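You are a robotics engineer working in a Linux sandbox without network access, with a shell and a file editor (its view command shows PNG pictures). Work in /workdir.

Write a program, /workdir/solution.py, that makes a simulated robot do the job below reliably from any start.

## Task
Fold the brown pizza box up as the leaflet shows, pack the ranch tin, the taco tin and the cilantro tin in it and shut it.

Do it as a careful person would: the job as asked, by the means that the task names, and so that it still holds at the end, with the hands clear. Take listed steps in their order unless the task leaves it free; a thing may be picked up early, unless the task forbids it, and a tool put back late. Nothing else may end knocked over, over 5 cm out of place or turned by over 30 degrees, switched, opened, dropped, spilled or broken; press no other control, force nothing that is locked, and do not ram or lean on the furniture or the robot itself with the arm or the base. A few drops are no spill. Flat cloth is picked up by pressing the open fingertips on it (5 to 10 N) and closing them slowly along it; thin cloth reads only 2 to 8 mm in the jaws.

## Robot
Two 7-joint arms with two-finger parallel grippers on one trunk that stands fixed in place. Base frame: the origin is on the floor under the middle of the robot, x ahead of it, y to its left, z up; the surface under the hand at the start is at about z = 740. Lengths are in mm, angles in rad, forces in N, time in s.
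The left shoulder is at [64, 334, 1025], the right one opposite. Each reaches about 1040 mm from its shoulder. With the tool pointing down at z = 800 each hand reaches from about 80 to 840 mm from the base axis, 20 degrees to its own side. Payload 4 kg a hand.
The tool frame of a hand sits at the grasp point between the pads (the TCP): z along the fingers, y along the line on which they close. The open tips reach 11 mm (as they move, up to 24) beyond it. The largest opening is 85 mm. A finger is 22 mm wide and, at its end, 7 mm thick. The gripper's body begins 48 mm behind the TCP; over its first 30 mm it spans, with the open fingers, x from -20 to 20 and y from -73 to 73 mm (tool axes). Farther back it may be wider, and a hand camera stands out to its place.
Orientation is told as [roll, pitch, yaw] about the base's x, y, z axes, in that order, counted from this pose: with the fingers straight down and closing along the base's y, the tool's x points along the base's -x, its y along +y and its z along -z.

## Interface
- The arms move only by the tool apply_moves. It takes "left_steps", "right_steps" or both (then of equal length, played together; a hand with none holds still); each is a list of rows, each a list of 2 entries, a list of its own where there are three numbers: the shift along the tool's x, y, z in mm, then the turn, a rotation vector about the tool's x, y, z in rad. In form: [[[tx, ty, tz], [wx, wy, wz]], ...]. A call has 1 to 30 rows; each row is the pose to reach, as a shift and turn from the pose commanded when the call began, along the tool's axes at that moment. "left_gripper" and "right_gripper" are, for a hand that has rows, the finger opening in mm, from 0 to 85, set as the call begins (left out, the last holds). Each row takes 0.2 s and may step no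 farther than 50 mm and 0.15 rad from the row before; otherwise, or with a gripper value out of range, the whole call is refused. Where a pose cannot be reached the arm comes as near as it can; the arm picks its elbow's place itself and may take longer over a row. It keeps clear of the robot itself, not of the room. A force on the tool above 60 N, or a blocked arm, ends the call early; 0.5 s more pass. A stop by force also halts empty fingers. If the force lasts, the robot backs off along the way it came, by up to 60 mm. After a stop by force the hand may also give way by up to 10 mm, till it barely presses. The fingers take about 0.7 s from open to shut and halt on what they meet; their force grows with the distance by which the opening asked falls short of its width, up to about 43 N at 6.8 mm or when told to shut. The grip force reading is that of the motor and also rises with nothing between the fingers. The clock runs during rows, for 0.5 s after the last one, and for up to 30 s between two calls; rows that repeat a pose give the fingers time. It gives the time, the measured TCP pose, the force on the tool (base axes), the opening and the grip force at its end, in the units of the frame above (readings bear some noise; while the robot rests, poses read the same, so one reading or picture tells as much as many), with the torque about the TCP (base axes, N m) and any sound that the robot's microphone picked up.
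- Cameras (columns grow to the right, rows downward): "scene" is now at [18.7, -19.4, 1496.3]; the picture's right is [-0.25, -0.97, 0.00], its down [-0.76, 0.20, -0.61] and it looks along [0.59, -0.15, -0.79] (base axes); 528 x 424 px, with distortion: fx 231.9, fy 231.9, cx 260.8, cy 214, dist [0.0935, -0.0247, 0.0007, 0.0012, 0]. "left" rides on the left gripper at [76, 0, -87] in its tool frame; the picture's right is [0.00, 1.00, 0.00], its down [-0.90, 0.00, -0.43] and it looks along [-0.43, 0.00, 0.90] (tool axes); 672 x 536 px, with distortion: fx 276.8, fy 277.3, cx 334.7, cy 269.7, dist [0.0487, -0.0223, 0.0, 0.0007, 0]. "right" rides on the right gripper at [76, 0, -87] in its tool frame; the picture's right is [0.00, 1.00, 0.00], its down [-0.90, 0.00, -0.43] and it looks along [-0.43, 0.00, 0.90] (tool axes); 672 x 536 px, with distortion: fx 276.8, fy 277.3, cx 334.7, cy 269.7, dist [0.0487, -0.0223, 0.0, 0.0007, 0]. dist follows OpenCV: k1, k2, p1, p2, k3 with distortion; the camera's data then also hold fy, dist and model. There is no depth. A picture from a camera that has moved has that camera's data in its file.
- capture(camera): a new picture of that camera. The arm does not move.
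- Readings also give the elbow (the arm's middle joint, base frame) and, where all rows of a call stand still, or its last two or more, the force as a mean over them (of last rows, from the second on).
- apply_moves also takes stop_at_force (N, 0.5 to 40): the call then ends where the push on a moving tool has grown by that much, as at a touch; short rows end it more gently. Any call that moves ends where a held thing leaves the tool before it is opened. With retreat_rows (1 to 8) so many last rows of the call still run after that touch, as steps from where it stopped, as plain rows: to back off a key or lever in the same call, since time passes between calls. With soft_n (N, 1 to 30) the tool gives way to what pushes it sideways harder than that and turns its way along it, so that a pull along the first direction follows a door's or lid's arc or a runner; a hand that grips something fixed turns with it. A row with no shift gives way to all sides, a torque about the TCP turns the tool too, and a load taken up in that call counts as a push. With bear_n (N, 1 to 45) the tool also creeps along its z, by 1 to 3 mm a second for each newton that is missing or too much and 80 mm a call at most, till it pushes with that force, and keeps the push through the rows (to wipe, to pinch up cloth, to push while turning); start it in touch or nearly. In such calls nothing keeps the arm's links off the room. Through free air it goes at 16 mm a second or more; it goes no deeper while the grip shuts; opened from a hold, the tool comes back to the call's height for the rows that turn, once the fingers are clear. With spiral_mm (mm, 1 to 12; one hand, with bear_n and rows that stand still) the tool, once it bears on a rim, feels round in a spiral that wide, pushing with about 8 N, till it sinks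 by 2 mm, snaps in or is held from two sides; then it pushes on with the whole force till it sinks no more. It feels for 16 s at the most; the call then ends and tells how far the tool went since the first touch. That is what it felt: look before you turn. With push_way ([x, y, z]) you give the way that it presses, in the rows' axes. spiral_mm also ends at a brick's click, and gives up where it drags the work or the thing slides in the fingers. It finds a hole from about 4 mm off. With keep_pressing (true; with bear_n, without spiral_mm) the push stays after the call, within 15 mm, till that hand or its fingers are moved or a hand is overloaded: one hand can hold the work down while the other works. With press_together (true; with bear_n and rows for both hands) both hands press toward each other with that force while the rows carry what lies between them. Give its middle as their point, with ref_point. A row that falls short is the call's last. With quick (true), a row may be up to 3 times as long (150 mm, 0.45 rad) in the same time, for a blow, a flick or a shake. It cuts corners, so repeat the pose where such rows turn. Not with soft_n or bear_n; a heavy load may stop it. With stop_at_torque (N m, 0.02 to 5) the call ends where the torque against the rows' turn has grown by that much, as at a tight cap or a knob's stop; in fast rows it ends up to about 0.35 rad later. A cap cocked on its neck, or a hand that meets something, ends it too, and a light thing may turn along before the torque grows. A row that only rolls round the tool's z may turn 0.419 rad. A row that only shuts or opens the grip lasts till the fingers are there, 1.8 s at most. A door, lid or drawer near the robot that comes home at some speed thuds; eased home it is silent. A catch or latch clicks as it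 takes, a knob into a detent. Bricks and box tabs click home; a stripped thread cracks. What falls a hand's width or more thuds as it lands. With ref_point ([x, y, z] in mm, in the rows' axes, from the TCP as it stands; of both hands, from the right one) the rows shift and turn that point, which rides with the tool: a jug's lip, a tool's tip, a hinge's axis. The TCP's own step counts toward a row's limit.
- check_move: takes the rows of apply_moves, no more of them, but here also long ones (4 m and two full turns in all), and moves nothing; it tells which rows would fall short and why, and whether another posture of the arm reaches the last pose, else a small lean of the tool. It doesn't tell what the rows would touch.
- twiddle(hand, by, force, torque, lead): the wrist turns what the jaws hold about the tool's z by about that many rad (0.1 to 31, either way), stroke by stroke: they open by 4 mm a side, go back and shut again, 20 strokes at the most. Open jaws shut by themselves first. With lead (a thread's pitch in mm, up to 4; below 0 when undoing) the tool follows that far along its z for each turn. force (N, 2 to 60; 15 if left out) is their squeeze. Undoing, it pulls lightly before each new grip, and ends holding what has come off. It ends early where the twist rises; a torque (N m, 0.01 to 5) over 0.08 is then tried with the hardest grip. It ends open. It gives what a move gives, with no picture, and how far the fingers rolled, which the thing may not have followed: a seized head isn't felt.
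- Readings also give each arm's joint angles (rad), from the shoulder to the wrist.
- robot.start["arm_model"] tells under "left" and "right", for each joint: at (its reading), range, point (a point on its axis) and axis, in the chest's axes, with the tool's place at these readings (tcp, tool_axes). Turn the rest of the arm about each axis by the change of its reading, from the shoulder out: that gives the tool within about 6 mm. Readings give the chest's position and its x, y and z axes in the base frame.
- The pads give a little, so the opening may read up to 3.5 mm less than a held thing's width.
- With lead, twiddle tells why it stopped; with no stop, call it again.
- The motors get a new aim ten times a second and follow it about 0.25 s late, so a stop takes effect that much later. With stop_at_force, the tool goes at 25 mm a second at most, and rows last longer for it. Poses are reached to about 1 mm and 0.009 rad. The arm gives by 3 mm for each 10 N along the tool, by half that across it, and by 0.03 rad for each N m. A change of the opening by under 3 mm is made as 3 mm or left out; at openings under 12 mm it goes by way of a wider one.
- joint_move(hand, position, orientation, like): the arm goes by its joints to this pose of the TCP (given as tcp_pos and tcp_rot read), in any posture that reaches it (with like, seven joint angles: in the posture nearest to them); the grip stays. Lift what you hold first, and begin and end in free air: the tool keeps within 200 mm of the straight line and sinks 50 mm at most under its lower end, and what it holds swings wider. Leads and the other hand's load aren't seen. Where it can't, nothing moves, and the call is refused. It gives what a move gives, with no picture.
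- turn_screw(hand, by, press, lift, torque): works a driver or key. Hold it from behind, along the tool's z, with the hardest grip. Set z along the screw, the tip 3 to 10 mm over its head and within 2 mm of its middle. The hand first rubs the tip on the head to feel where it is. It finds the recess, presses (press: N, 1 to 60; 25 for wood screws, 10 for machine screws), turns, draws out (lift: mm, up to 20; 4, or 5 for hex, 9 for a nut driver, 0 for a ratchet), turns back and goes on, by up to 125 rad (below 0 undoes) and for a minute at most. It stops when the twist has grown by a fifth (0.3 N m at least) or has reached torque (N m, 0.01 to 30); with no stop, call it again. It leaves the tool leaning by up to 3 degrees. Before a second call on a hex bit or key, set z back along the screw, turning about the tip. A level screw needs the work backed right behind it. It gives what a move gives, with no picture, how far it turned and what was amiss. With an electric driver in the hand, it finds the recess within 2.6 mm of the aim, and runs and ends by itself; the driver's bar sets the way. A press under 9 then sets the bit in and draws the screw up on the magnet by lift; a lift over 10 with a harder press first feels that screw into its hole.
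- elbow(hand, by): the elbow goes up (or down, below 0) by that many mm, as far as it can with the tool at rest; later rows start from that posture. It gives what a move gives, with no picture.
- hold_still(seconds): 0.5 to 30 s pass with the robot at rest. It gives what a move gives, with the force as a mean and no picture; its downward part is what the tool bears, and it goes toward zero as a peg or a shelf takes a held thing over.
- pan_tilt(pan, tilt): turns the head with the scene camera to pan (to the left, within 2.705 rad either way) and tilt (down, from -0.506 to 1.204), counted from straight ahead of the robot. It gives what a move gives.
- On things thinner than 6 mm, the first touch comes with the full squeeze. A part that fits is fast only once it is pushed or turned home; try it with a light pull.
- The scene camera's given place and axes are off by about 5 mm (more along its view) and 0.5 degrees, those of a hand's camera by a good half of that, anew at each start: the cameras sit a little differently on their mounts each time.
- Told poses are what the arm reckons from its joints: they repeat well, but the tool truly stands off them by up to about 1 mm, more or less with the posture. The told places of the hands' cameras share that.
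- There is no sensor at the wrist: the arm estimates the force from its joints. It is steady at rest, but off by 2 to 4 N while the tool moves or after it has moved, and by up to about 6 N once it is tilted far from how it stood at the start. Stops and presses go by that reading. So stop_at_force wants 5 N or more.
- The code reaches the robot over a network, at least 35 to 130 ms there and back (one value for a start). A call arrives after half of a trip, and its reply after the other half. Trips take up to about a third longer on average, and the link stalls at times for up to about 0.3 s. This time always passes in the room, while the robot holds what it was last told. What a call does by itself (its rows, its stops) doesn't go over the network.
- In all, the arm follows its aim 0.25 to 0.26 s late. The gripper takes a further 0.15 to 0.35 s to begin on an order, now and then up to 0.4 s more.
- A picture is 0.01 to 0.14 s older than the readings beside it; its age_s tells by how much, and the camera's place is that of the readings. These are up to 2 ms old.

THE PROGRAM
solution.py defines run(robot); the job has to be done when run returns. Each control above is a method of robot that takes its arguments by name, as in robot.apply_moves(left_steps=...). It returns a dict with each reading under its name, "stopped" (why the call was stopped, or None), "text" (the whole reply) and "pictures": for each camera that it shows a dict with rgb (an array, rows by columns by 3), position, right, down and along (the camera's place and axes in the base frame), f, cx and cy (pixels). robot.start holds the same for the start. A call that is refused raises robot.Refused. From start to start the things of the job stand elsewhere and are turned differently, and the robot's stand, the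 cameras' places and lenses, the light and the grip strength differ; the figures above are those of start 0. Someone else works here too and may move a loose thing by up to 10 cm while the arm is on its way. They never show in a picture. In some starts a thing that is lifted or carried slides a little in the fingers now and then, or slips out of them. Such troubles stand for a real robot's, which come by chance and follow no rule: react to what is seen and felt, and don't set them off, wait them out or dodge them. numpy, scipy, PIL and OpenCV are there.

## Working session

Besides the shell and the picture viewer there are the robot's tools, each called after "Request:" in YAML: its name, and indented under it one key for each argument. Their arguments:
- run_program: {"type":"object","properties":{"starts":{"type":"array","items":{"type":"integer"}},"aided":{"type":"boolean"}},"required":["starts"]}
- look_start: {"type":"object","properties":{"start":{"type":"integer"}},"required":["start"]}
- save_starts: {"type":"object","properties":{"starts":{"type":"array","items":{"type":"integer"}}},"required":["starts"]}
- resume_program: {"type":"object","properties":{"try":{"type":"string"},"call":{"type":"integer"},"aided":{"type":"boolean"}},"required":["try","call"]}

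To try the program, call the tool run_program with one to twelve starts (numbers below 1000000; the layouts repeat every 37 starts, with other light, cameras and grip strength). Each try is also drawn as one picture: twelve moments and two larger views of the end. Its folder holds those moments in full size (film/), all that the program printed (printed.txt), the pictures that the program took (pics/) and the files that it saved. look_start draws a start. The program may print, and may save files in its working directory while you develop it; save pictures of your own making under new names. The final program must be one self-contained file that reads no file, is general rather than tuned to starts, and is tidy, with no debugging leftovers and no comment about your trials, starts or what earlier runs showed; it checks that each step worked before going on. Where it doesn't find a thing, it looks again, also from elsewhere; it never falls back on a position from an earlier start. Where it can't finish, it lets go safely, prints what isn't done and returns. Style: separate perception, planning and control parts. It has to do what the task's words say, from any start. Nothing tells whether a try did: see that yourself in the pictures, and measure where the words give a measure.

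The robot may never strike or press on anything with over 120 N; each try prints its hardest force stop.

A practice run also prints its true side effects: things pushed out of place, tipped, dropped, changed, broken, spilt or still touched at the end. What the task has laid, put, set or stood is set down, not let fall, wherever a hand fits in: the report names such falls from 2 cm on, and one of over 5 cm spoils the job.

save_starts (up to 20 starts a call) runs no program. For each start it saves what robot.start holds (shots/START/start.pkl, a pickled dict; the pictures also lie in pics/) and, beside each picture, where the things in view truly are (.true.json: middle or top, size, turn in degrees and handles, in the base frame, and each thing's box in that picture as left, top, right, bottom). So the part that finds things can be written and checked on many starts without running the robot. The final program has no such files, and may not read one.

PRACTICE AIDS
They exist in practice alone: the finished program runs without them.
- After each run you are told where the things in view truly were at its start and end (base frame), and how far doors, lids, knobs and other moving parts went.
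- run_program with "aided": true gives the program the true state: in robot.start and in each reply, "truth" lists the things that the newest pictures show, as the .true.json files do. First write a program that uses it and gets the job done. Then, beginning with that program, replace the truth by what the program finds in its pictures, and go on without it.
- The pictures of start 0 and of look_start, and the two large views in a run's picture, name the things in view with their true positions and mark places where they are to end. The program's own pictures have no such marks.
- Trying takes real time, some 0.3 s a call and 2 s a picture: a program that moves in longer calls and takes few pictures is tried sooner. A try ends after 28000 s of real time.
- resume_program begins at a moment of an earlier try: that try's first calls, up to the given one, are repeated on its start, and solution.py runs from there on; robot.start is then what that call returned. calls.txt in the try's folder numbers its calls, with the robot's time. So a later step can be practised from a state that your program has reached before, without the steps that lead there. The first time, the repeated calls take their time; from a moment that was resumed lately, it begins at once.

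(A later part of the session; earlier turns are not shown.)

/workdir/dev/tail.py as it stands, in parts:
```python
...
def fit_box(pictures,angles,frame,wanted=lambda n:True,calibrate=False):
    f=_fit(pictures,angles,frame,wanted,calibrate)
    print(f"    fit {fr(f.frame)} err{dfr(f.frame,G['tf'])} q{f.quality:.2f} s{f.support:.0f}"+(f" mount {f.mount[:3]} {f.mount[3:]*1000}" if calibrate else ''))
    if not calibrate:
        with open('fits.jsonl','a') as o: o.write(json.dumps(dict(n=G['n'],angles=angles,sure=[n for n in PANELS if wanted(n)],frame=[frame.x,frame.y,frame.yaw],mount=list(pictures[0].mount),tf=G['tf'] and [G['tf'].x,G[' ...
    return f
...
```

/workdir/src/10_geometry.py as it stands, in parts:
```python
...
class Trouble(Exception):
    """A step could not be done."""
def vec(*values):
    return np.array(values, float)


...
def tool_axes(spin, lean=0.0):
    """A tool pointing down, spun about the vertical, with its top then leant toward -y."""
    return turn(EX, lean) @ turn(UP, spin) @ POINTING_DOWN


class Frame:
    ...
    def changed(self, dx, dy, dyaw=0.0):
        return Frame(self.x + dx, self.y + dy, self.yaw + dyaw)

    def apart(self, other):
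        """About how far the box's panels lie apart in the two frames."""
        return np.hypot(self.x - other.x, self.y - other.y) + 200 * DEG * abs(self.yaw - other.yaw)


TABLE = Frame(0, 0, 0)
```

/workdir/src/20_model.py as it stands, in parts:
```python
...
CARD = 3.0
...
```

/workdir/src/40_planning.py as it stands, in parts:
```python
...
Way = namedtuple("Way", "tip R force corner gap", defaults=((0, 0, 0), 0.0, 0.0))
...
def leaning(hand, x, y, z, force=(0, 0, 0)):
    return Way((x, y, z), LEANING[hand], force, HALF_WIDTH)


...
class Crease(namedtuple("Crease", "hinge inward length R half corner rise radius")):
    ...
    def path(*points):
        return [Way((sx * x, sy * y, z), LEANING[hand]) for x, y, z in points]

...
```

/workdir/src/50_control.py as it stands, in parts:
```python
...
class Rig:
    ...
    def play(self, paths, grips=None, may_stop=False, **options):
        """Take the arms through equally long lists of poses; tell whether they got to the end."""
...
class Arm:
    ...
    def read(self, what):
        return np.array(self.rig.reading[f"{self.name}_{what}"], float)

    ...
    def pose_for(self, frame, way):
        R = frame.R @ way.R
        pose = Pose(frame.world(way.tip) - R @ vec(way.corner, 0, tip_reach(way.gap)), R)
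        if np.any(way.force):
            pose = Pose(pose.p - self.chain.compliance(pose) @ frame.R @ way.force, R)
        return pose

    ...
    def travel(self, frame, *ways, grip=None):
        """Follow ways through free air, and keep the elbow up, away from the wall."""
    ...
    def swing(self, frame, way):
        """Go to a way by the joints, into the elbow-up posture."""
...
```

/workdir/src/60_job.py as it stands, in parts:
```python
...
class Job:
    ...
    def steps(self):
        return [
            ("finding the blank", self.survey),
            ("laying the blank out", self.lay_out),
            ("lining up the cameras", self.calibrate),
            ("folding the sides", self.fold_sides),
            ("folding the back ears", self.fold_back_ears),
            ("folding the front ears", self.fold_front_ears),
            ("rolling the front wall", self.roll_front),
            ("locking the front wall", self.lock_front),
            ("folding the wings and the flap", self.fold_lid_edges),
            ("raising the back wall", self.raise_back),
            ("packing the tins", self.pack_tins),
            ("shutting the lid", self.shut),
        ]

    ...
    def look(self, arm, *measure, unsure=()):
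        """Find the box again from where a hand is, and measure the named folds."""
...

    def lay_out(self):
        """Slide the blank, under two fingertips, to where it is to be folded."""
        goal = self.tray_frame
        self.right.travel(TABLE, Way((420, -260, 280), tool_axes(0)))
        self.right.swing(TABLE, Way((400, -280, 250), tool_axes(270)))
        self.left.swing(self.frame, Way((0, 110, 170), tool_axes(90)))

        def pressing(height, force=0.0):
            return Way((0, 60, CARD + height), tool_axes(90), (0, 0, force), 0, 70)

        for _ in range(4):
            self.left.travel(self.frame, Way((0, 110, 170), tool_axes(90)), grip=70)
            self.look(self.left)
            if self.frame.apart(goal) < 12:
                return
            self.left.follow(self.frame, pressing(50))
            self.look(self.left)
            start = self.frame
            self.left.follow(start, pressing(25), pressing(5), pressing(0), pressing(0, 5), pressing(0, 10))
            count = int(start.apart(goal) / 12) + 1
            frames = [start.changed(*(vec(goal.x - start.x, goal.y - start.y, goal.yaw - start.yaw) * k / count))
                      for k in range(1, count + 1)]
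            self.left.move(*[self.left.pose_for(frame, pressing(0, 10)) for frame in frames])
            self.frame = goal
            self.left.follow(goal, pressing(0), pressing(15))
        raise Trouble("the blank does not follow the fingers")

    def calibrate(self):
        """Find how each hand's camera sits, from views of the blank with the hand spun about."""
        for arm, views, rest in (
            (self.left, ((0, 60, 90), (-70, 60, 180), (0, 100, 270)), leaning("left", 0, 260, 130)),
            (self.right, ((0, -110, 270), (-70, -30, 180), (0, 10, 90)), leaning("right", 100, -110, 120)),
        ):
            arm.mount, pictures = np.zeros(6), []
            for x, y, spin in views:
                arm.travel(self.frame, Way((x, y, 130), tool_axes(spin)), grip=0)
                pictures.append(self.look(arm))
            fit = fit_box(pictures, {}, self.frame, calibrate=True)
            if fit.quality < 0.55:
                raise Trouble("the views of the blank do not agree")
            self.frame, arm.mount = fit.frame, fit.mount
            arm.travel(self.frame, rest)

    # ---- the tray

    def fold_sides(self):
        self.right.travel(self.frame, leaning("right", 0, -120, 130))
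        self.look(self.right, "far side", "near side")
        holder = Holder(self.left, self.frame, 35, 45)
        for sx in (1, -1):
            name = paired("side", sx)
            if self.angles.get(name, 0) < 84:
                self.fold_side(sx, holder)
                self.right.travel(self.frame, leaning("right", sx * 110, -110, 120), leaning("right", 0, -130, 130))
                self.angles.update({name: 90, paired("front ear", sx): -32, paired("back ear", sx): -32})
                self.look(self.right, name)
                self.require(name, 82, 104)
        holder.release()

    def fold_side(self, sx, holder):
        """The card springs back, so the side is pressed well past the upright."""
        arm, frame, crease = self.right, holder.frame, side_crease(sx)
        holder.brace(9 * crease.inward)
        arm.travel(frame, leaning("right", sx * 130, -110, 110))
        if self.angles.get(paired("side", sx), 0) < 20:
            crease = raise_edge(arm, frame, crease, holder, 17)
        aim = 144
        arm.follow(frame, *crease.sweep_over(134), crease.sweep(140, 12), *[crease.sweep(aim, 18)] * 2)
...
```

```bash
cd /workdir; cat runs/050_start0/log.txt | cut -c1-170 | head -90; ls runs/050_start0; head -30 runs/050_start0/calls.txt | cut -c1-150; ls -la --time-style=full-iso runs/050_start*/log.txt
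```

```text
== 0 finding the blank call 0
    fit (546.3,-120.3,28.7) err(0.7,-1.3,0.7) q0.66 s96
    fit (546.3,-120.3,28.7) err(0.7,-1.3,0.7) q0.66 s96
    fit (596.4,-208.5,30.8) err(50.8,-89.5,2.8) q0.31 s40
== 1 laying the blank out call 0
1 3.2 travel<lay_out R[-177.5 -61.4 294.1] F[-1 -2 0] g85 box(545.8,-118.5,28.7)
2 4.1 travel<lay_out elbow R[-177.6 -61.8 294.1] F[-1 -1 0] g85 q[1.1 0.2 1.1 1.7 -0.2 1.3 -3.1] right hand out of reach, approached as far as the arm can: row 1
3 17.8 swing<lay_out joint_move R[-204.9 -70.1 263.2] F[2 0 2] g85 q[0.1 0.1 -0. 1.8 0. 1.2 1.4]
4 24.2 swing<lay_out joint_move L[-0.3 110.2 182.8] F[-2 -1 0] g85 q[0.7 0.7 -0. 1.2 0. 1.2 0.4]
5 25.4 travel<lay_out L[-0.3 110.2 177.5] F[-2 -1 0] g70
6 0.0 look<look capture
    fit (547.3,-117.4,28.5) err(1.4,1.1,-0.1) q0.64 s54
7 27.9 lay_out L[-0.2 59.7 53.8] F[-1 -1 0] g70
8 0.0 look<look capture
    fit (547.0,-119.1,28.6) err(1.1,-0.6,-0.0) q0.72 s27
9 29.6 lay_out L[0.1 61. 2.7] F[-1 -3 8] g71
10 33.7 lay_out L[28.4 153.2 2.8] F[-2 -3 6] g71 box(517.9,-49.3,16.3)
11 34.8 lay_out L[0.4 60.8 18.1] F[-2 -1 0] g70
12 37.0 travel<lay_out L[-0.1 110.1 176.8] F[0 -2 0] g70
13 0.0 look<look capture
    fit (507.0,-25.3,-1.6) err(-10.9,23.2,-18.1) q0.13 s11
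    fit (519.4,-48.4,16.4) err(1.5,0.1,-0.1) q0.59 s51
    fit (519.4,-48.4,16.4) err(1.5,0.1,-0.1) q0.59 s51
    fit (519.5,-48.4,16.4) err(1.6,0.1,-0.1) q0.59 s51
14 39.7 lay_out L[0.5 59.4 54.4] F[-1 -1 0] g70
15 0.0 look<look capture
    fit (519.0,-49.4,16.5) err(1.1,-0.9,-0.0) q0.67 s25
16 41.5 lay_out L[-0.5 60.6 2.8] F[-1 -1 8] g71
17 43.7 lay_out L[3. 81.5 2.7] F[-3 -4 8] g71 box(512.1,-35.5,12.1)
18 44.7 lay_out L[0.4 60.3 18.5] F[0 -2 0] g70
19 46.8 travel<lay_out L[0.1 109.3 177.2] F[-1 -1 0] g70
20 0.0 look<look capture
    fit (498.5,-30.6,4.3) err(-13.6,4.9,-7.8) q0.19 s15
    fit (513.7,-35.0,12.3) err(1.6,0.5,0.1) q0.62 s52
    fit (513.7,-35.1,12.3) err(1.6,0.4,0.1) q0.62 s52
    fit (513.7,-35.0,12.3) err(1.6,0.5,0.1) q0.62 s52
21 48.9 lay_out L[0.4 58.9 52.6] F[-1 -2 1] g70
22 0.0 look<look capture
    fit (513.9,-36.4,12.5) err(1.8,-0.9,0.3) q0.63 s14
23 50.6 lay_out L[-0.8 59.3 2.6] F[0 -3 9] g71
24 52.2 lay_out L[-1.4 66. 2.6] F[-1 -4 10] g71
25 54.0 lay_out L[-0.1 59.6 18.5] F[-1 -1 0] g70
26 55.5 travel<lay_out L[0.1 109.7 178.3] F[0 -2 -1] g70
27 0.0 look<look capture
    fit (506.3,-33.4,-1.7) err(-5.6,1.1,-13.6) q0.16 s14
    fit (513.3,-34.3,11.8) err(1.4,0.2,-0.0) q0.62 s51
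    fit (513.2,-34.3,11.8) err(1.3,0.2,-0.0) q0.62 s51
    fit (513.2,-34.4,11.8) err(1.3,0.1,-0.0) q0.62 s51
28 57.9 lay_out L[0.1 59.9 53.6] F[-1 -1 0] g70
29 0.0 look<look capture
    fit (513.2,-35.4,12.0) err(1.3,-0.9,0.1) q0.68 s14
30 59.7 lay_out L[-0.9 60. 2.7] F[1 -2 7] g71
31 61.4 lay_out L[-1.6 65.8 2.9] F[-2 -4 8] g71 box(510.9,-32.7,11.0)
32 62.4 lay_out L[0.1 60.5 18.1] F[-1 -2 -1] g70
Trouble with laying the blank out: the blank does not follow the fingers.
33 63.8 rise<let_go L[-1.3 58.4 130.1] F[0 -3 0] g70
== 1 laying the blank out call 33
34 67.2 travel<lay_out R[-80.3 -230.3 292.8] F[0 -1 -1] g85
35 72.3 swing<lay_out joint_move R[-100.2 -249.8 263.5] F[0 1 -1] g85 q[0.1 0.1 -0. 1.8 0. 1.2 1.4]
36 73.7 swing<lay_out joint_move L[-0.8 109.7 178.4] F[-1 -1 -1] g70 q[0.5 0.6 -0. 1.5 0. 1.1 1. ]
37 74.5 travel<lay_out L[-0.5 109.5 178.1] F[-1 -1 -1] g70
38 0.0 look<look capture
    fit (504.0,-33.7,-2.4) err(-6.9,-1.0,-13.5) q0.16 s13
    fit (512.5,-32.5,11.1) err(1.6,0.2,0.1) q0.62 s51
    fit (512.5,-32.6,11.1) err(1.6,0.1,0.0) q0.62 s51
    fit (512.5,-32.5,11.1) err(1.6,0.2,0.1) q0.62 s52
39 76.9 lay_out L[-0.2 60.5 53.2] F[0 -1 0] g70
40 0.0 look<look capture
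    fit (512.5,-33.2,11.4) err(1.6,-0.5,0.3) q0.63 s12
41 78.9 lay_out L[-0.2 59.8 2.9] F[1 -3 8] g71
42 80.5 lay_out L[-1.4 64.8 2.5] F[-3 -2 9] g71
43 81.5 lay_out L[0.3 60.6 18.1] F[-1 -1 0] g70
44 83.7 travel<lay_out L[-0.3 109.3 177.5] F[-1 -2 -1] g70
45 0.0 look<look capture
    fit (504.2,-30.4,-2.5) err(-6.3,1.7,-12.9) q0.16 s14
    fit (511.8,-32.1,10.7) err(1.3,0.0,0.2) q0.61 s50
    fit (511.7,-32.1,10.7) err(1.2,0.0,0.2) q0.61 s50
    fit (511.7,-32.0,10.7) err(1.2,0.1,0.2) q0.61 s50
46 86.5 lay_out L[0. 60. 53.9] F[-1 -2 0] g70
47 0.0 look<look capture
    fit (511.4,-33.0,10.9) err(0.9,-0.9,0.5) q0.59 s9
    fit (492.1,62.0,10.2) err(-18.4,94.1,-0.3) q0.33 s17
    fit (508.8,-29.2,14.4) err(-1.7,2.9,3.9) q0.45 s8
    fit (520.4,-81.4,11.8) err(9.9,-49.3,1.3) q0.44 s10
48 88.3 look<lay_out L[-0. 60.1 103.4] F[-1 -1 -1] g70
49 0.0 look<look capture
    fit (511.8,-32.8,10.8) err(1.3,-0.7,0.4) q0.65 s43
50 90.2 lay_out L[-0.6 59.8 2.9] F[0 -4 6] g71
51 91.9 lay_out L[-1.5 63.8 2.6] F[-2 -2 8] g71 box(509.5,-31.5,10.4)
52 92.9 lay_out L[-0.1 59.9 19. ] F[0 -2 0] g70
calls.txt
film
film.png
fits.jsonl
log.txt
pics
printed.txt
solution.py
state_0_0.json
state_1_0.json
state_1_33.json
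state_1_69.json
1 3.2 s apply_moves
2 4.1 s elbow
3 17.8 s joint_move
4 24.2 s joint_move
5 25.4 s apply_moves
6 25.6 s capture
7 27.9 s apply_moves
8 28.0 s capture
9 29.6 s apply_moves
10 33.7 s apply_moves
11 34.8 s apply_moves
12 37.0 s apply_moves
13 37.1 s capture
14 39.7 s apply_moves
15 39.8 s capture
16 41.5 s apply_moves
17 43.7 s apply_moves
18 44.7 s apply_moves
19 46.8 s apply_moves
20 46.9 s capture
21 48.9 s apply_moves
22 49.0 s capture
23 50.6 s apply_moves
24 52.2 s apply_moves
25 54.0 s apply_moves
26 55.5 s apply_moves
27 55.6 s capture
28 57.9 s apply_moves
29 58.0 s capture
30 59.7 s apply_moves
-rw-r--r-- 1 agent agent 10071 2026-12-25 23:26:33.915800019 +0000 runs/050_start0/log.txt
-rw-r--r-- 1 agent agent  3929 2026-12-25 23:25:15.251797144 +0000 runs/050_start3/log.txt
-rw-r--r-- 1 agent agent  4545 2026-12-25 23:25:17.628021519 +0000 runs/050_start5/log.txt
-rw-r--r-- 1 agent agent  9804 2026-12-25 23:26:37.895800164 +0000 runs/050_start8/log.txt
```

```bash
cd /workdir; python3 - <<'EOF'
import re
p='src/60_job.py'; s=open(p).read()
a=s.index('    def lay_out(self):'); b=s.index('    # ---- the tray')
s=s[:a]+'''    def calibrate(self):
        """Find how each hand's camera sits, from views of the blank with the hand spun about."""
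        self.right.travel(TABLE, Way((420, -260, 280), tool_axes(0)))
        self.right.swing(TABLE, Way((400, -280, 250), tool_axes(270)))
        self.left.swing(self.frame, Way((0, 110, 170), tool_axes(90)))
        for arm, views, rest in (
            (self.left, ((0, 60, 90), (-70, 60, 180), (0, 100, 270)), leaning("left", 0, 260, 130)),
            (self.right, ((0, -90, 270), (-70, -30, 180), (0, 10, 90)), leaning("right", 0, -110, 130)),
        ):
            arm.mount, pictures = np.zeros(6), []
            for x, y, spin in views:
                arm.travel(self.frame, Way((x, y, 130), tool_axes(spin)), grip=0)
                pictures.append(self.look(arm))
            fit = fit_box(pictures, {}, self.frame, calibrate=True)
            if fit.quality < 0.55:
                raise Trouble("the views of the blank do not agree")
            self.frame, arm.mount = fit.frame, fit.mount
            arm.travel(self.frame, rest)

    def lay_out(self):
        """Slide the blank, under a fingertip at either end, to where it is to be folded."""
        goal, ends = self.tray_frame, {self.left: 260, self.right: -112}

        def move_both(frames, heights, force=0):
            self.rig.play({arm: [arm.pose_for(frame, leaning(arm.name, 0, y, CARD + height, (0, 0, force)))
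                                 for frame in frames for height in heights] for arm, y in ends.items()})

        for _ in range(4):
            for arm, y in ends.items():
                arm.travel(self.frame, leaning(arm.name, 0, y, 100))
            start = self.frame
            self.look(self.right)
            if self.frame.apart(goal) < 12:
                return
            if self.frame.apart(start) < 25:
                move_both([self.frame], (80, 45, 15, 4, 0))
                move_both([self.frame], (0, 0), 10)
                move_both(self.frame.path_to(goal, 12), (0,), 10)
                move_both([goal], (0, 15, 55, 95))
                self.frame = goal
        raise Trouble("the blank does not follow the fingers")

'''+s[b:]
s=s.replace('''            ("laying the blank out", self.lay_out),
            ("lining up the cameras", self.calibrate),
''','''            ("lining up the cameras", self.calibrate),
            ("laying the blank out", self.lay_out),
''')
open(p,'w').write(s)
p='src/10_geometry.py'; s=open(p).read()
s=s.replace('''DEG * abs(self.yaw - other.yaw)
''','''DEG * abs(self.yaw - other.yaw)

    def path_to(self, other, step):
        count = int(self.apart(other) / step) + 1
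        change = vec(other.x - self.x, other.y - self.y, other.yaw - self.yaw) / count
        return [self.changed(*(change * k)) for k in range(1, count + 1)]
''')
open(p,'w').write(s)
EOF
./build dev 0 5
```

```text
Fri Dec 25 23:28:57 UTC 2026
```

Request:
run_program:
  starts: [0,5,3]
  aided: true

```text
start 0: the program ran to its end; ended at 307 s after 165 calls; force stops 0; side effects: none; picture: runs/051_start0/film.png
truly, at the start (base frame, mm): brown pizza box middle [545.0, -119.0, 741.0], turned 28.0 degrees; ranch tin middle [579.0, -451.0, 758.0], turned -95.0 degrees; brown pizza box inside top [545.0, -117.0, 743.0], turned 28.0 degrees; taco tin middle [669.0, -435.0, 758.0], turned -88.0 degrees; cilantro tin middle [759.0, -450.0, 758.0], turned -81.0 degrees; brown pizza box left lid wing middle [347.0, 24.0, 741.0], turned to 0.0 degrees (shut 90.0, open 0.0); brown pizza box left back ear middle [391.0, -77.0, 741.0], turned to 0.0 degrees (shut 90.0, open 0.0); brown pizza box lid middle [442.0, 72.0, 741.0], turned to -0.0 degrees (shut 90.0, open 0.0); brown pizza box back wall middle [492.0, -21.0, 741.0], turned to -0.0 degrees (shut 90.0, open 0.0); brown pizza box lid flap middle [393.0, 161.0, 741.0], turned to 0.0 degrees (shut 90.0, open 0.0); brown pizza box left front ear middle [497.0, -273.0, 741.0], turned to -0.0 degrees (shut 90.0, open 0.0); brown pizza box left side middle [443.0, -174.0, 741.0], turned to 0.0 degrees (shut 90.0, open 0.0); brown pizza box right lid wing middle [533.0, 125.0, 741.0], turned to 0.0 degrees (shut 90.0, open 0.0); brown pizza box right back ear middle [594.0, 34.0, 741.0], turned to 0.0 degrees (shut 90.0, open 0.0); seasoning board middle [669.0, -443.0, 744.0], turned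 -90.0 degrees; brown pizza box inner wall middle [625.0, -265.0, 741.0], turned to -0.0 degrees (shut 90.0, open 0.0)
truly, at the end (base frame, mm): brown pizza box middle [493.0, -36.0, 741.0], turned -1.0 degrees; ranch tin middle [579.0, -451.0, 758.0], turned -95.0 degrees; brown pizza box inside top [493.0, -35.0, 743.0], turned -1.0 degrees; taco tin middle [669.0, -435.0, 758.0], turned -88.0 degrees; cilantro tin middle [759.0, -450.0, 758.0], turned -81.0 degrees; brown pizza box right front ear middle [554.0, -115.0, 765.0], turned to 101.8 degrees (shut 90.0, open 0.0); brown pizza box left front ear middle [429.0, -116.0, 766.0], turned to 94.6 degrees (shut 90.0, open 0.0); brown pizza box lid middle [497.0, 181.0, 742.0], turned to -0.1 degrees (shut 90.0, open 0.0); brown pizza box front wall middle [491.0, -148.0, 742.0], turned to 0.0 degrees (shut 90.0, open 0.0); brown pizza box right side middle [584.0, -38.0, 766.0], turned to 92.0 degrees (shut 90.0, open 0.0); brown pizza box wall top middle [490.0, -176.0, 742.0], turned to 0.2 degrees (shut 90.0, open 0.0); brown pizza box left side middle [401.0, -35.0, 766.0], turned to 89.6 degrees (shut 90.0, open 0.0); brown pizza box back wall middle [495.0, 75.0, 742.0], turned to 0.1 degrees (shut 90.0, open 0.0); brown pizza box inner wall middle [490.0, -203.0, 742.0], turned to 0.0 degrees (shut 90.0, open 0.0); brown pizza box left back ear middle [430.0, 45.0, 766.0], turned to 96.9 degrees (shut 90.0, open 0.0); brown pizza box right back ear middle [558.0, 42.0, 765.0], turned to 96.7 degrees (shut 90.0, open 0.0)
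truly, parts that move: brown pizza box left lid wing turns from 90 (shut) to 0 (open) degrees: 0 at the start, 0 to 0.1 on the way, 0.1 at the end; brown pizza box left back ear turns from 90 (shut) to 0 (open) degrees: 0 at the start, -58.2 to 172 on the way, 96.9 at the end; brown pizza box lid turns from 90 (shut) to 0 (open) degrees: -0 at the start, -0.3 to 0.2 on the way, -0.1 at the end; brown pizza box back wall turns from 90 (shut) to 0 (open) degrees: -0 at the start, -0.2 to 0.3 on the way, 0.1 at the end; brown pizza box lid flap turns from 90 (shut) to 0 (open) degrees: 0 at the start, 0 to 0.2 on the way, 0.2 at the end; brown pizza box left front ear turns from 90 (shut) to 0 (open) degrees: -0 at the start, -58.2 to 171.5 on the way, 94.6 at the end; brown pizza box left side turns from 90 (shut) to 0 (open) degrees: 0 at the start, 0 to 154.5 on the way, 89.6 at the end; brown pizza box right lid wing turns from 90 (shut) to 0 (open) degrees: 0 at the start, 0 to 0.4 on the way, 0.3 at the end

start 5: the program ran to its end; ended at 215 s after 114 calls; force stops 0; side effects: none; picture: runs/051_start5/film.png
truly, at the start (base frame, mm): brown pizza box middle [653.0, -82.0, 741.0], turned 0.0 degrees; ranch tin middle [778.0, -385.0, 758.0], turned 121.0 degrees; brown pizza box inside top [653.0, -81.0, 743.0], turned 0.0 degrees; taco tin middle [715.0, -451.0, 758.0], turned 128.0 degrees; cilantro tin middle [633.0, -491.0, 758.0], turned 135.0 degrees; seasoning board middle [710.0, -444.0, 744.0], turned 126.0 degrees; brown pizza box left back ear middle [537.0, 28.0, 741.0], turned to 0.0 degrees (shut 90.0, open 0.0); brown pizza box left lid wing middle [546.0, 138.0, 741.0], turned to 0.0 degrees (shut 90.0, open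 0.0); brown pizza box back wall middle [653.0, 29.0, 741.0], turned to -0.0 degrees (shut 90.0, open 0.0); brown pizza box left side middle [537.0, -83.0, 741.0], turned to 0.0 degrees (shut 90.0, open 0.0); brown pizza box lid middle [652.0, 135.0, 741.0], turned to 0.0 degrees (shut 90.0, open 0.0); brown pizza box lid flap middle [652.0, 236.0, 741.0], turned to 0.0 degrees (shut 90.0, open 0.0); brown pizza box inner wall middle [654.0, -249.0, 741.0], turned to 0.0 degrees (shut 90.0, open 0.0); brown pizza box right back ear middle [769.0, 29.0, 741.0], turned to 0.0 degrees (shut 90.0, open 0.0); brown pizza box right lid wing middle [758.0, 138.0, 741.0], turned to 0.0 degrees (shut 90.0, open 0.0); brown pizza box left front ear middle [538.0, -195.0, 741.0], turned to -0.0 degrees (shut 90.0, open 0.0)
truly, at the end (base frame, mm): brown pizza box middle [590.0, -39.0, 741.0], turned 0.0 degrees; ranch tin middle [778.0, -385.0, 758.0], turned 121.0 degrees; brown pizza box inside top [590.0, -37.0, 743.0], turned 0.0 degrees; taco tin middle [715.0, -451.0, 758.0], turned 128.0 degrees; cilantro tin middle [633.0, -491.0, 758.0], turned 135.0 degrees; brown pizza box right front ear middle [652.0, -119.0, 765.0], turned to 95.1 degrees (shut 90.0, open 0.0); brown pizza box left front ear middle [528.0, -121.0, 766.0], turned to 93.0 degrees (shut 90.0, open 0.0); brown pizza box front wall middle [590.0, -150.0, 742.0], turned to 0.0 degrees (shut 90.0, open 0.0); brown pizza box lid middle [588.0, 179.0, 742.0], turned to -0.1 degrees (shut 90.0, open 0.0); brown pizza box right side middle [680.0, -38.0, 766.0], turned to 91.9 degrees (shut 90.0, open 0.0); brown pizza box wall top middle [591.0, -178.0, 742.0], turned to 0.2 degrees (shut 90.0, open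 0.0); brown pizza box left side middle [498.0, -39.0, 766.0], turned to 89.9 degrees (shut 90.0, open 0.0); brown pizza box back wall middle [589.0, 73.0, 742.0], turned to 0.1 degrees (shut 90.0, open 0.0); brown pizza box inner wall middle [591.0, -205.0, 742.0], turned to -0.0 degrees (shut 90.0, open 0.0); brown pizza box right lid wing middle [694.0, 183.0, 742.0], turned to 0.2 degrees (shut 90.0, open 0.0); brown pizza box right back ear middle [652.0, 42.0, 765.0], turned to 96.8 degrees (shut 90.0, open 0.0)
truly, parts that move: brown pizza box left back ear turns from 90 (shut) to 0 (open) degrees: 0 at the start, -60.4 to 171.9 on the way, 96.2 at the end; brown pizza box left lid wing turns from 90 (shut) to 0 (open) degrees: 0 at the start, 0 to 0.3 on the way, 0.2 at the end; brown pizza box back wall turns from 90 (shut) to 0 (open) degrees: -0 at the start, -0.2 to 0.3 on the way, 0.1 at the end; brown pizza box left side turns from 90 (shut) to 0 (open) degrees: 0 at the start, -0.2 to 155.2 on the way, 89.9 at the end; brown pizza box lid turns from 90 (shut) to 0 (open) degrees: 0 at the start, -0.3 to 0.2 on the way, -0.1 at the end; brown pizza box lid flap turns from 90 (shut) to 0 (open) degrees: 0 at the start, 0 to 0.2 on the way, 0.2 at the end; brown pizza box inner wall turns from 90 (shut) to 0 (open) degrees: 0 at the start, 0 to 0 on the way, -0 at the end; brown pizza box right back ear turns from 90 (shut) to 0 (open) degrees: 0 at the start, -69.3 to 172 on the way, 96.8 at the end

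start 3: the program ran to its end; ended at 226 s after 127 calls; force stops 0; side effects: none; picture: runs/051_start3/film.png
truly, at the start (base frame, mm): brown pizza box middle [611.0, -45.0, 741.0], turned -25.0 degrees; ranch tin middle [542.0, -434.0, 758.0], turned -104.0 degrees; brown pizza box inside top [612.0, -44.0, 743.0], turned -25.0 degrees; taco tin middle [633.0, -432.0, 758.0], turned -97.0 degrees; cilantro tin middle [719.0, -462.0, 758.0], turned -90.0 degrees; brown pizza box left side middle [506.0, 4.0, 741.0], turned to 0.0 degrees (shut 90.0, open 0.0); brown pizza box left front ear middle [458.0, -98.0, 741.0], turned to -0.0 degrees (shut 90.0, open 0.0); brown pizza box left back ear middle [552.0, 104.0, 741.0], turned to 0.0 degrees (shut 90.0, open 0.0); brown pizza box front wall middle [564.0, -146.0, 741.0], turned to -0.0 degrees (shut 90.0, open 0.0); brown pizza box wall top middle [552.0, -171.0, 741.0], turned to -0.0 degrees (shut 90.0, open 0.0); brown pizza box inner wall middle [541.0, -196.0, 741.0], turned to 0.0 degrees (shut 90.0, open 0.0); brown pizza box back wall middle [658.0, 56.0, 741.0], turned to -0.0 degrees (shut 90.0, open 0.0); brown pizza box left lid wing middle [608.0, 199.0, 741.0], turned to 0.0 degrees (shut 90.0, open 0.0)
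truly, at the end (base frame, mm): brown pizza box middle [540.0, -32.0, 741.0], turned -3.0 degrees; ranch tin middle [542.0, -434.0, 758.0], turned -104.0 degrees; brown pizza box inside top [540.0, -30.0, 743.0], turned -3.0 degrees; taco tin middle [633.0, -432.0, 758.0], turned -97.0 degrees; cilantro tin middle [719.0, -462.0, 758.0], turned -90.0 degrees; brown pizza box right front ear middle [597.0, -115.0, 765.0], turned to 95.0 degrees (shut 90.0, open 0.0); brown pizza box left front ear middle [474.0, -109.0, 766.0], turned to 94.7 degrees (shut 90.0, open 0.0); brown pizza box front wall middle [534.0, -143.0, 742.0], turned to 0.0 degrees (shut 90.0, open 0.0); brown pizza box lid middle [551.0, 185.0, 742.0], turned to -0.1 degrees (shut 90.0, open 0.0); brown pizza box right side middle [630.0, -36.0, 766.0], turned to 91.9 degrees (shut 90.0, open 0.0); brown pizza box wall top middle [533.0, -171.0, 742.0], turned to 0.3 degrees (shut 90.0, open 0.0); brown pizza box left side middle [449.0, -27.0, 766.0], turned to 90.3 degrees (shut 90.0, open 0.0); brown pizza box back wall middle [545.0, 80.0, 742.0], turned to 0.1 degrees (shut 90.0, open 0.0); brown pizza box inner wall middle [531.0, -198.0, 742.0], turned to 0.1 degrees (shut 90.0, open 0.0); brown pizza box left back ear middle [480.0, 52.0, 766.0], turned to 96.2 degrees (shut 90.0, open 0.0); brown pizza box right back ear middle [607.0, 45.0, 765.0], turned to 96.7 degrees (shut 90.0, open 0.0)
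truly, parts that move: brown pizza box left side turns from 90 (shut) to 0 (open) degrees: 0 at the start, 0 to 154.6 on the way, 90.3 at the end; brown pizza box left front ear turns from 90 (shut) to 0 (open) degrees: -0 at the start, -58.2 to 171.8 on the way, 94.7 at the end; brown pizza box left back ear turns from 90 (shut) to 0 (open) degrees: 0 at the start, -58.2 to 171.6 on the way, 96.2 at the end; brown pizza box front wall turns from 90 (shut) to 0 (open) degrees: -0 at the start, -0 to -0 on the way, 0 at the end; brown pizza box wall top turns from 90 (shut) to 0 (open) degrees: -0 at the start, -0 to 0.3 on the way, 0.3 at the end; brown pizza box inner wall turns from 90 (shut) to 0 (open) degrees: 0 at the start, 0 to 0.1 on the way, 0.1 at the end; brown pizza box back wall turns from 90 (shut) to 0 (open) degrees: -0 at the start, -0.2 to 0.3 on the way, 0.1 at the end; brown pizza box left lid wing turns from 90 (shut) to 0 (open) degrees: 0 at the start, 0 to 0.1 on the way, 0.1 at the end
```

```bash
cd /workdir; cut -c1-150 runs/051_start0/log.txt | grep -v "capture\|travel" | sed -n '1,400p' | awk 'NR>18' | head -170
```

```text
26 56.4 move_both<lay_out L[-0.6 250.4 5.4] F[0 -4 4] g0 R[-0.4 -101.7 5.1] F[3 -1 10] g0
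27 60.4 move_both<lay_out L[116.1 319.6 5.2] F[-4 -2 9] g0 R[-47.3 6.5 5.4] F[2 -6 9] g0 box(512.2,-53.6,9.4)
28 61.8 move_both<lay_out L[119.4 319.3 101.5] F[-1 -1 1] g0 R[-46.7 10.7 101.1] F[-1 0 -1] g0
    fit (503.3,-37.9,-2.4) err(-8.9,14.8,-11.8) q0.18 s17
    fit (511.6,-52.9,9.2) err(-0.6,-0.2,-0.2) q0.69 s62
    fit (511.7,-52.9,9.2) err(-0.5,-0.2,-0.2) q0.69 s62
    fit (511.6,-52.9,9.2) err(-0.6,-0.2,-0.3) q0.69 s62
    fit (511.8,-52.8,9.3) err(-0.4,0.0,-0.3) q0.71 s58
37 69.8 move_both<lay_out L[0. 249.5 5.5] F[0 -2 1] g0 R[-0.1 -101.4 5.6] F[1 -1 2] g0
38 70.8 move_both<lay_out L[-0.1 249.6 5.2] F[1 -3 7] g0 R[-0. -101.3 5.2] F[1 0 8] g0
39 72.4 move_both<lay_out L[28.6 270.4 5.2] F[-3 -3 8] g0 R[-23.6 -79.4 5.3] F[3 -3 8] g0 box(504.5,-37.9,4.0)
40 73.8 move_both<lay_out L[32. 270.4 100.7] F[-1 -1 -2] g0 R[-24.5 -75.8 101.3] F[-2 -1 0] g0
    fit (503.8,-37.2,3.6) err(-0.3,-0.4,-0.1) q0.65 s52
45 78.1 move_both<lay_out L[-0.3 249.4 5.7] F[0 -1 2] g0 R[-0.3 -101.2 5.9] F[0 -1 1] g0
46 79.1 move_both<lay_out L[-0.4 249.6 5.4] F[1 -2 8] g0 R[-0.1 -101.3 5.4] F[1 -1 7] g0
47 80.2 move_both<lay_out L[7.7 256. 5.3] F[-4 -2 9] g0 R[-9.9 -95.9 5.2] F[2 -1 7] g0 box(501.6,-32.7,1.9)
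48 81.8 move_both<lay_out L[12.2 256.6 100.9] F[0 -1 0] g0 R[-10. -94.1 101.5] F[0 1 -1] g0
Trouble with laying the blank out: the blank does not follow the fingers.
49 82.8 rise<let_go R[-0.4 -100.6 129.6] F[0 1 0] g0
50 83.8 rise<let_go L[0.3 248.9 130.4] F[-2 -2 0] g0
== 2 laying the blank out call 50
    fit (501.3,-32.4,1.5) err(-0.6,-0.3,-0.1) q0.63 s49
== 3 folding the sides call 54
    fit (501.6,-32.2,1.3) err(-0.2,-0.1,-0.7) q0.78 s44
    far side=6 (3.0) true 0.2
    near side=-4 (2.9) true 0.1
58 92.3 __init__<fold_sides L[-1.4 24.1 5.3] F[3 -8 38] g0
59 93.1 brace<__init__ L[-1.4 24. 5.2] F[1 -4 36] g0
60 93.9 brace<fold_side L[-1.4 24.2 5.1] F[-5 -5 35] g0
63 98.8 raise_edge<fold_side R[145.6 -10.1 2.5] F[7 -3 5] g0
64 100.8 push_along<raise_edge R[144.4 -10.2 2.5] F[16 -1 8] g0
65 104.0 push_along<raise_edge R[133.3 -10.6 30. ] F[14 -4 2] g0 Fs=36 box(501.1,-32.3,1.1)
66 105.2 push_along<raise_edge R[129.8 -10.6 34.8] F[14 -4 6] g0 Fs=42
67 106.8 raise_edge<fold_side R[158.5 -11.3 14.7] F[0 1 1] g0 Fs=17
68 111.2 fold_side<fold_sides R[64.6 -9.4 25.5] F[15 1 12] g0 Fs=144 Ffe=-18 Fbe=-18
69 112.6 fold_side<fold_sides R[63.1 -9.4 23.3] F[16 3 10] g0 Fs=148 Ffe=-30 Fbe=-30
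70 114.1 fold_side<fold_sides R[61.8 -9.4 21.6] F[15 4 11] g0 Fs=151 Ffe=-43 Fbe=-43
71 115.5 fold_side<fold_sides R[58.2 -9.9 18.6] F[12 0 8] g0 Fs=158 Ffe=-68 Fbe=-68
72 116.9 fold_side<fold_sides R[57.8 -10. 19.1] F[8 0 7] g0
73 118.3 fold_side<fold_sides R[57.6 -10.2 19.6] F[7 0 4] g0
74 121.3 fold_side<fold_sides R[118.6 -8.7 99.2] F[0 0 -1] g0 Fs=91 Ffe=-36 Fbe=-36
    fit (500.9,-32.1,0.9) err(0.0,-0.0,-0.1) q0.68 s50
    far side=112 (5.5) true 91.3
Trouble with folding the sides: the far side stands at 112 degrees.
77 125.0 rise<let_go L[1.7 17.7 130. ] F[0 -2 0] g0
== 3 folding the sides call 77
    fit (500.9,-32.1,1.0) err(0.0,-0.4,-0.2) q0.75 s39
    far side=114 (4.7) true 91.2
    near side=2 (3.0) true 0.1
80 129.5 __init__<fold_sides L[-0.7 24.9 5.2] F[2 -7 37] g0
81 130.3 brace<__init__ L[-0.7 24.9 5. ] F[1 -3 36] g0
82 131.2 brace<fold_side L[-0.7 24.9 5. ] F[9 -1 36] g0
84 135.5 raise_edge<fold_side R[-147.4 -11.3 1.7] F[-8 1 1] g0
85 137.5 push_along<raise_edge R[-147.3 -11.5 2. ] F[-17 2 0] g0
86 140.8 push_along<raise_edge R[-130.2 -12.5 36.1] F[-14 -1 5] g0 Ns=46
87 142.6 raise_edge<fold_side R[-159.9 -8.7 11.4] F[1 -1 0] g0 Ns=19
88 147.0 fold_side<fold_sides R[-68.3 -9.6 27.2] F[-10 4 7] g0 Ns=141 Nfe=-12 Nbe=-12
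89 148.4 fold_side<fold_sides R[-66.8 -9.5 25.8] F[-10 4 8] g0 Ns=144 Nfe=-20 Nbe=-20
90 149.8 fold_side<fold_sides R[-65.5 -9.8 23.9] F[-9 3 11] g0 Ns=147 Nfe=-28 Nbe=-28
91 151.2 fold_side<fold_sides R[-64.6 -9.7 22.7] F[-8 2 13] g0 Ns=149 Nfe=-37 Nbe=-37
92 152.7 fold_side<fold_sides R[-63.3 -9.8 20.2] F[-6 3 11] g0 Ns=154 Nfe=-55 Nbe=-55
93 154.1 fold_side<fold_sides R[-63.2 -9.9 20.1] F[-5 4 8] g0 Nfe=-58 Nbe=-58
94 156.3 fold_side<fold_sides R[-121.1 -9.5 100.1] F[-2 -1 0] g0 Ns=89 Nfe=-27 Nbe=-27
    fit (498.8,-32.2,1.6) err(-2.1,-0.1,0.0) q0.65 s43
    near side=90 (6.0) true 88.9
97 160.8 release<fold_sides L[2.5 24.1 90.6] F[0 -1 0] g0
== 4 folding the back ears call 97
    fit (500.0,-32.2,1.5) err(-0.9,-0.1,-0.1) q0.73 s43
    far back ear=-50 (2.0) true -35.6
    near back ear=-32 (1.5) true -27.4
100 165.3 __init__<fold_back_ears R[-0.2 -23.3 5.2] F[3 3 15] g0
101 166.1 brace<__init__ R[-0.2 -23.2 5.1] F[0 1 14] g0
102 172.7 fold_ear<fold_back_ears L[77.8 44.4 22.2] F[-4 0 1] g0 Fs=81 Ffe=-33 Fbe=172
103 173.9 fold_ear<fold_back_ears L[77.9 44.4 22.2] F[-4 0 1] g0
104 176.1 fold_ear<fold_back_ears L[65.6 118.1 85.4] F[0 -1 0] g0 Fbe=97
105 182.7 fold_ear<fold_back_ears L[-77.5 46.4 22.6] F[4 0 -1] g0 Ns=79 Nbe=172
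106 184.5 fold_ear<fold_back_ears L[-77.6 46.4 22.6] F[4 0 -1] g0
107 186.8 fold_ear<fold_back_ears L[-65.7 118. 85.6] F[0 -1 0] g0 Nbe=97
109 190.2 release<fold_back_ears R[-0.5 -25.3 90.7] F[1 -1 0] g0
    fit (501.1,-34.2,1.0) err(0.2,0.4,-0.1) q0.66 s22
    far side=80 (5.6) true 81.5
    near side=6 (3.7) true 79.7
    far back ear=98 (3.5) true 96.8
    near back ear=-10 (0.6) true 97.0
== 5 folding the front ears call 111
    fit (499.0,-34.4,0.9) err(-1.9,0.1,-0.2) q0.70 s35
    far side=112 (6.1) true 81.5
    near side=78 (5.6) true 79.7
    far front ear=-50 (2.2) true -32.8
    near front ear=-14 (1.4) true -26.2
115 197.9 __init__<fold_front_ears L[0.2 24.2 5.2] F[3 -6 22] g0
116 198.7 brace<__init__ L[0.2 24.2 5.1] F[1 -2 19] g0
118 206.6 fold_ear<fold_front_ears R[-80. -45.7 22.4] F[1 -1 1] g0 Ns=73 Nfe=172
119 208.8 fold_ear<fold_front_ears R[-65.5 -117.9 84.9] F[0 1 -1] g0 Nfe=95
120 212.8 fold_front_ears R[-125.4 -20. 97.9] F[-1 0 -2] g0 Ns=90
123 222.2 fold_ear<fold_front_ears R[79.8 -44.8 21.7] F[-2 -1 1] g0 Fs=77 Ffe=172
124 224.4 fold_ear<fold_front_ears R[66.5 -117.5 85.4] F[0 1 1] g0 Ffe=95
125 228.4 fold_front_ears R[124.8 -18.9 96.7] F[-1 0 0] g0 Fs=92 box(498.3,-35.1,0.2)
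127 231.4 release<fold_front_ears L[-1.6 23.9 90.7] F[0 -1 0] g0
    fit (497.9,-35.0,-0.2) err(-0.4,0.1,-0.3) q0.73 s31
    far side=112 (7.2) true 91.9
    near side=88 (7.4) true 89.6
    far front ear=-2 (1.0) true 95.0
    near front ear=94 (3.5) true 94.7
Trouble with folding the front ears: the far front ear stands at -2 degrees.
131 236.0 rise<let_go R[4.2 -58.9 131. ] F[0 -1 -1] g0
== 5 folding the front ears call 131
    fit (496.3,-35.1,0.1) err(-2.2,0.1,0.1) q0.70 s33
    far side=114 (6.6) true 91.9
    near side=90 (4.8) true 89.6
    far front ear=-4 (1.0) true 95.0
    near front ear=94 (3.5) true 94.7
135 241.9 __init__<fold_front_ears L[-0.9 24.8 5.4] F[2 -4 23] g0
136 242.7 brace<__init__ L[-0.9 24.8 5.3] F[2 -2 21] g0
137 247.3 fold_front_ears R[-125.6 -19.7 98.3] F[0 -1 -1] g0
140 256.5 fold_ear<fold_front_ears R[80. -44.5 22.1] F[-2 -2 0] g0 Fs=77 Ffe=172
141 258.7 fold_ear<fold_front_ears R[65.8 -118. 84.9] F[0 1 -2] g0 Ffe=100
142 262.8 fold_front_ears R[124.3 -19.4 97.5] F[0 -1 0] g0 Fs=92 box(495.9,-35.3,-0.5)
144 265.8 release<fold_front_ears L[-2.2 24.2 90.5] F[-2 -1 0] g0
    fit (495.8,-35.0,-0.9) err(-0.1,0.3,-0.4) q0.69 s25
    far side=112 (6.9) true 92.0
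    near side=88 (7.5) true 89.6
    far front ear=82 (1.1) true 99.7
    near front ear=94 (3.6) true 94.7
Trouble with folding the front ears: the far front ear stands at 82 degrees.
148 271.0 rise<let_go R[3.1 -60.9 129.1] F[-1 1 -1] g0
== 5 folding the front ears call 148
    fit (494.5,-35.0,-0.4) err(-1.4,0.3,0.0) q0.68 s31
    far side=112 (6.5) true 92.0
    near side=90 (5.0) true 89.6
    far front ear=-2 (0.9) true 99.7
    near front ear=94 (3.5) true 94.7
152 276.8 __init__<fold_front_ears L[-1. 24.4 5.1] F[2 -6 21] g0
153 277.6 brace<__init__ L[-1.1 24.4 5. ] F[1 -1 19] g0
154 282.2 fold_front_ears R[-125.5 -19.8 98. ] F[1 -1 -1] g0
157 292.2 fold_ear<fold_front_ears R[79.5 -44.9 23.2] F[-1 -2 -1] g0 Fs=77 Ffe=172
158 295.1 fold_ear<fold_front_ears R[65.5 -117.7 85.2] F[2 0 0] g0 Ffe=102
159 299.1 fold_front_ears R[124.6 -18.9 98.7] F[0 0 1] g0 Fs=92 box(493.7,-35.9,-1.1)
161 302.9 release<fold_front_ears L[-1.1 24.1 89.7] F[-1 -1 0] g0
    fit (493.4,-36.0,-1.4) err(-0.3,-0.1,-0.3) q0.69 s29
    far side=112 (6.9) true 92.0
    near side=88 (7.5) true 89.6
    far front ear=82 (1.0) true 101.8
    near front ear=94 (3.6) true 94.6
Trouble with folding the front ears: the far front ear stands at 82 degrees.
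165 307.4 rise<let_go R[2.2 -58.4 130.1] F[-1 -1 0] g0
Not done: folding the front ears.
END Ns=90 Fs=92 Nfe=95 Ffe=102 Nbe=97 Fbe=97 fw=0 top=0 in=0 bw=0 lid=-0 Nw=0 Fw=0 flap=0
```

```bash
cd /workdir; grep -h "Trouble\|==\|mount" runs/051_start{5,3}/log.txt | cut -c1-150
```

```text
== 0 finding the blank call 0
== 1 lining up the cameras call 0
    fit (653.6,-82.2,0.4) err(-0.3,-0.3,0.1) q0.67 s165 mount [-0.5  1.2 -4.3] [ 0.5 -2.9  3.6]
    fit (654.5,-80.0,0.2) err(0.6,1.9,-0.2) q0.68 s167 mount [ 0.1 -0.2  0.6] [-0.4 -1.4 -1.2]
== 2 laying the blank out call 22
== 3 folding the sides call 43
== 4 folding the back ears call 79
== 5 folding the front ears call 95
== 0 finding the blank call 0
== 1 lining up the cameras call 0
    fit (610.1,-42.9,-25.0) err(-1.2,2.0,-0.1) q0.69 s174 mount [-0.4 -1.7  2.7] [ 1.8 -0.4 -1.4]
    fit (611.3,-44.3,-24.6) err(-0.0,0.6,0.3) q0.66 s179 mount [-2.   1.2 -6.8] [-2.   1.2  1. ]
== 2 laying the blank out call 23
Trouble with laying the blank out: the blank does not follow the fingers.
== 2 laying the blank out call 45
== 3 folding the sides call 62
== 4 folding the back ears call 94
== 5 folding the front ears call 108
```

```bash
cd /workdir; cat dev/load.py; ls runs/051_start0/pics | head -50 | tr '\n' ' '; cut -c1-250 runs/051_start0/fits.jsonl | tail -3
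```

```text
import json,glob,cv2,numpy as np,time,pickle
def src(*pre):
    g={}
    exec(compile(''.join(open(f).read() for f in sorted(glob.glob('/workdir/src/*.py')) if not pre or f.split('/')[-1][0] in pre),'src','exec'),g); return g
def data(p):
    c=json.load(open(p+'.json')); c['rgb']=cv2.imread(p+'.png')[:,:,::-1]; return c
POSES=json.load(open('/workdir/dev/poses.json'))
np.set_printoptions(suppress=True,precision=2,linewidth=200)
def draw(pic,marks,frame,M=None):
    im=np.clip(np.array(pic.data['rgb'])*1.5,0,255).astype(np.uint8)[:,:,::-1].copy()
    a=frame.world(marks.centre-marks.span*.3); b=frame.world(marks.centre+marks.span*.3)
    ua,va=pic.project(a); ub,vb=pic.project(b); st=M.strength()[0] if M else None
    for i in range(len(a)):
        if M and not M.seen[i]: continue
        if min(ua[i],ub[i])<-50: continue
        col=(0,int(255*min(1,st[i]*1.5)),int(255*(1-min(1,st[i]*1.5)))) if M else (255,0,0)
        cv2.line(im,(int(ua[i]*16),int(va[i]*16)),(int(ub[i]*16),int(vb[i]*16)),col,1,cv2.LINE_AA,4)
    return im
000_left.json 000_left.png 000_right.json 000_right.png 000_scene.json 000_scene.png 009_left.json 009_left.png 013_left.json 013_left.png 017_left.json 017_left.png 020_right.json 020_right.png 023_right.json 023_right.png 027_right.json 027_right.png 031_right.json 031_right.png 041_right.json 041_right.png 046_right.json 046_right.png 055_right.json 055_right.png 067_right.json 067_right.png 070_right.json 070_right.png 094_right.json 094_right.png 098_right.json 098_right.png 119_right.json 119_right.png 122_left.json 122_left.png 137_left.json 137_left.png 139_right.json 139_right.png 160_right.json 160_right.png 163_right.json 163_right.png 179_right.json 179_right.png 182_right.json 182_right.png {"n": 147, "angles": {"far side":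 90, "near side": 90, "far front ear": 96, "far back ear": 98.0, "near front ear": 94.0, "near back ear": 96}, "sure": ["bottom", "front wall", "wall top", "inner wall", "back wall", "lid", "flap", "far wing", "near w
{"n": 150, "angles": {"far side": 112.0, "near side": 88.0, "far front ear": 82.0, "far back ear": 98.0, "near front ear": 94.0, "near back ear": 96}, "sure": ["bottom", "front wall", "wall top", "inner wall", "back wall", "lid", "flap", "far wing", 
{"n": 164, "angles": {"far side": 90, "near side": 90, "far front ear": 96, "far back ear": 98.0, "near front ear": 94.0, "near back ear": 96}, "sure": ["bottom", "front wall", "wall top", "inner wall", "back wall", "lid", "flap", "far wing", "near w
```

```bash
cd /workdir; python3 -c "
import cv2,numpy as np
d='runs/051_start0/pics/'
ims=[cv2.imread(d+n+'.png') for n in ('094_right','137_left','139_right','160_right')]
cv2.imwrite('v/a.png' if __import__('os').path.isdir('v') else 'a.png',np.vstack([np.hstack(ims[:2]),np.hstack(ims[2:])]))
"; ls -d v a.png
```

```text
vls: cannot access 'a.png': No such file or directory
```

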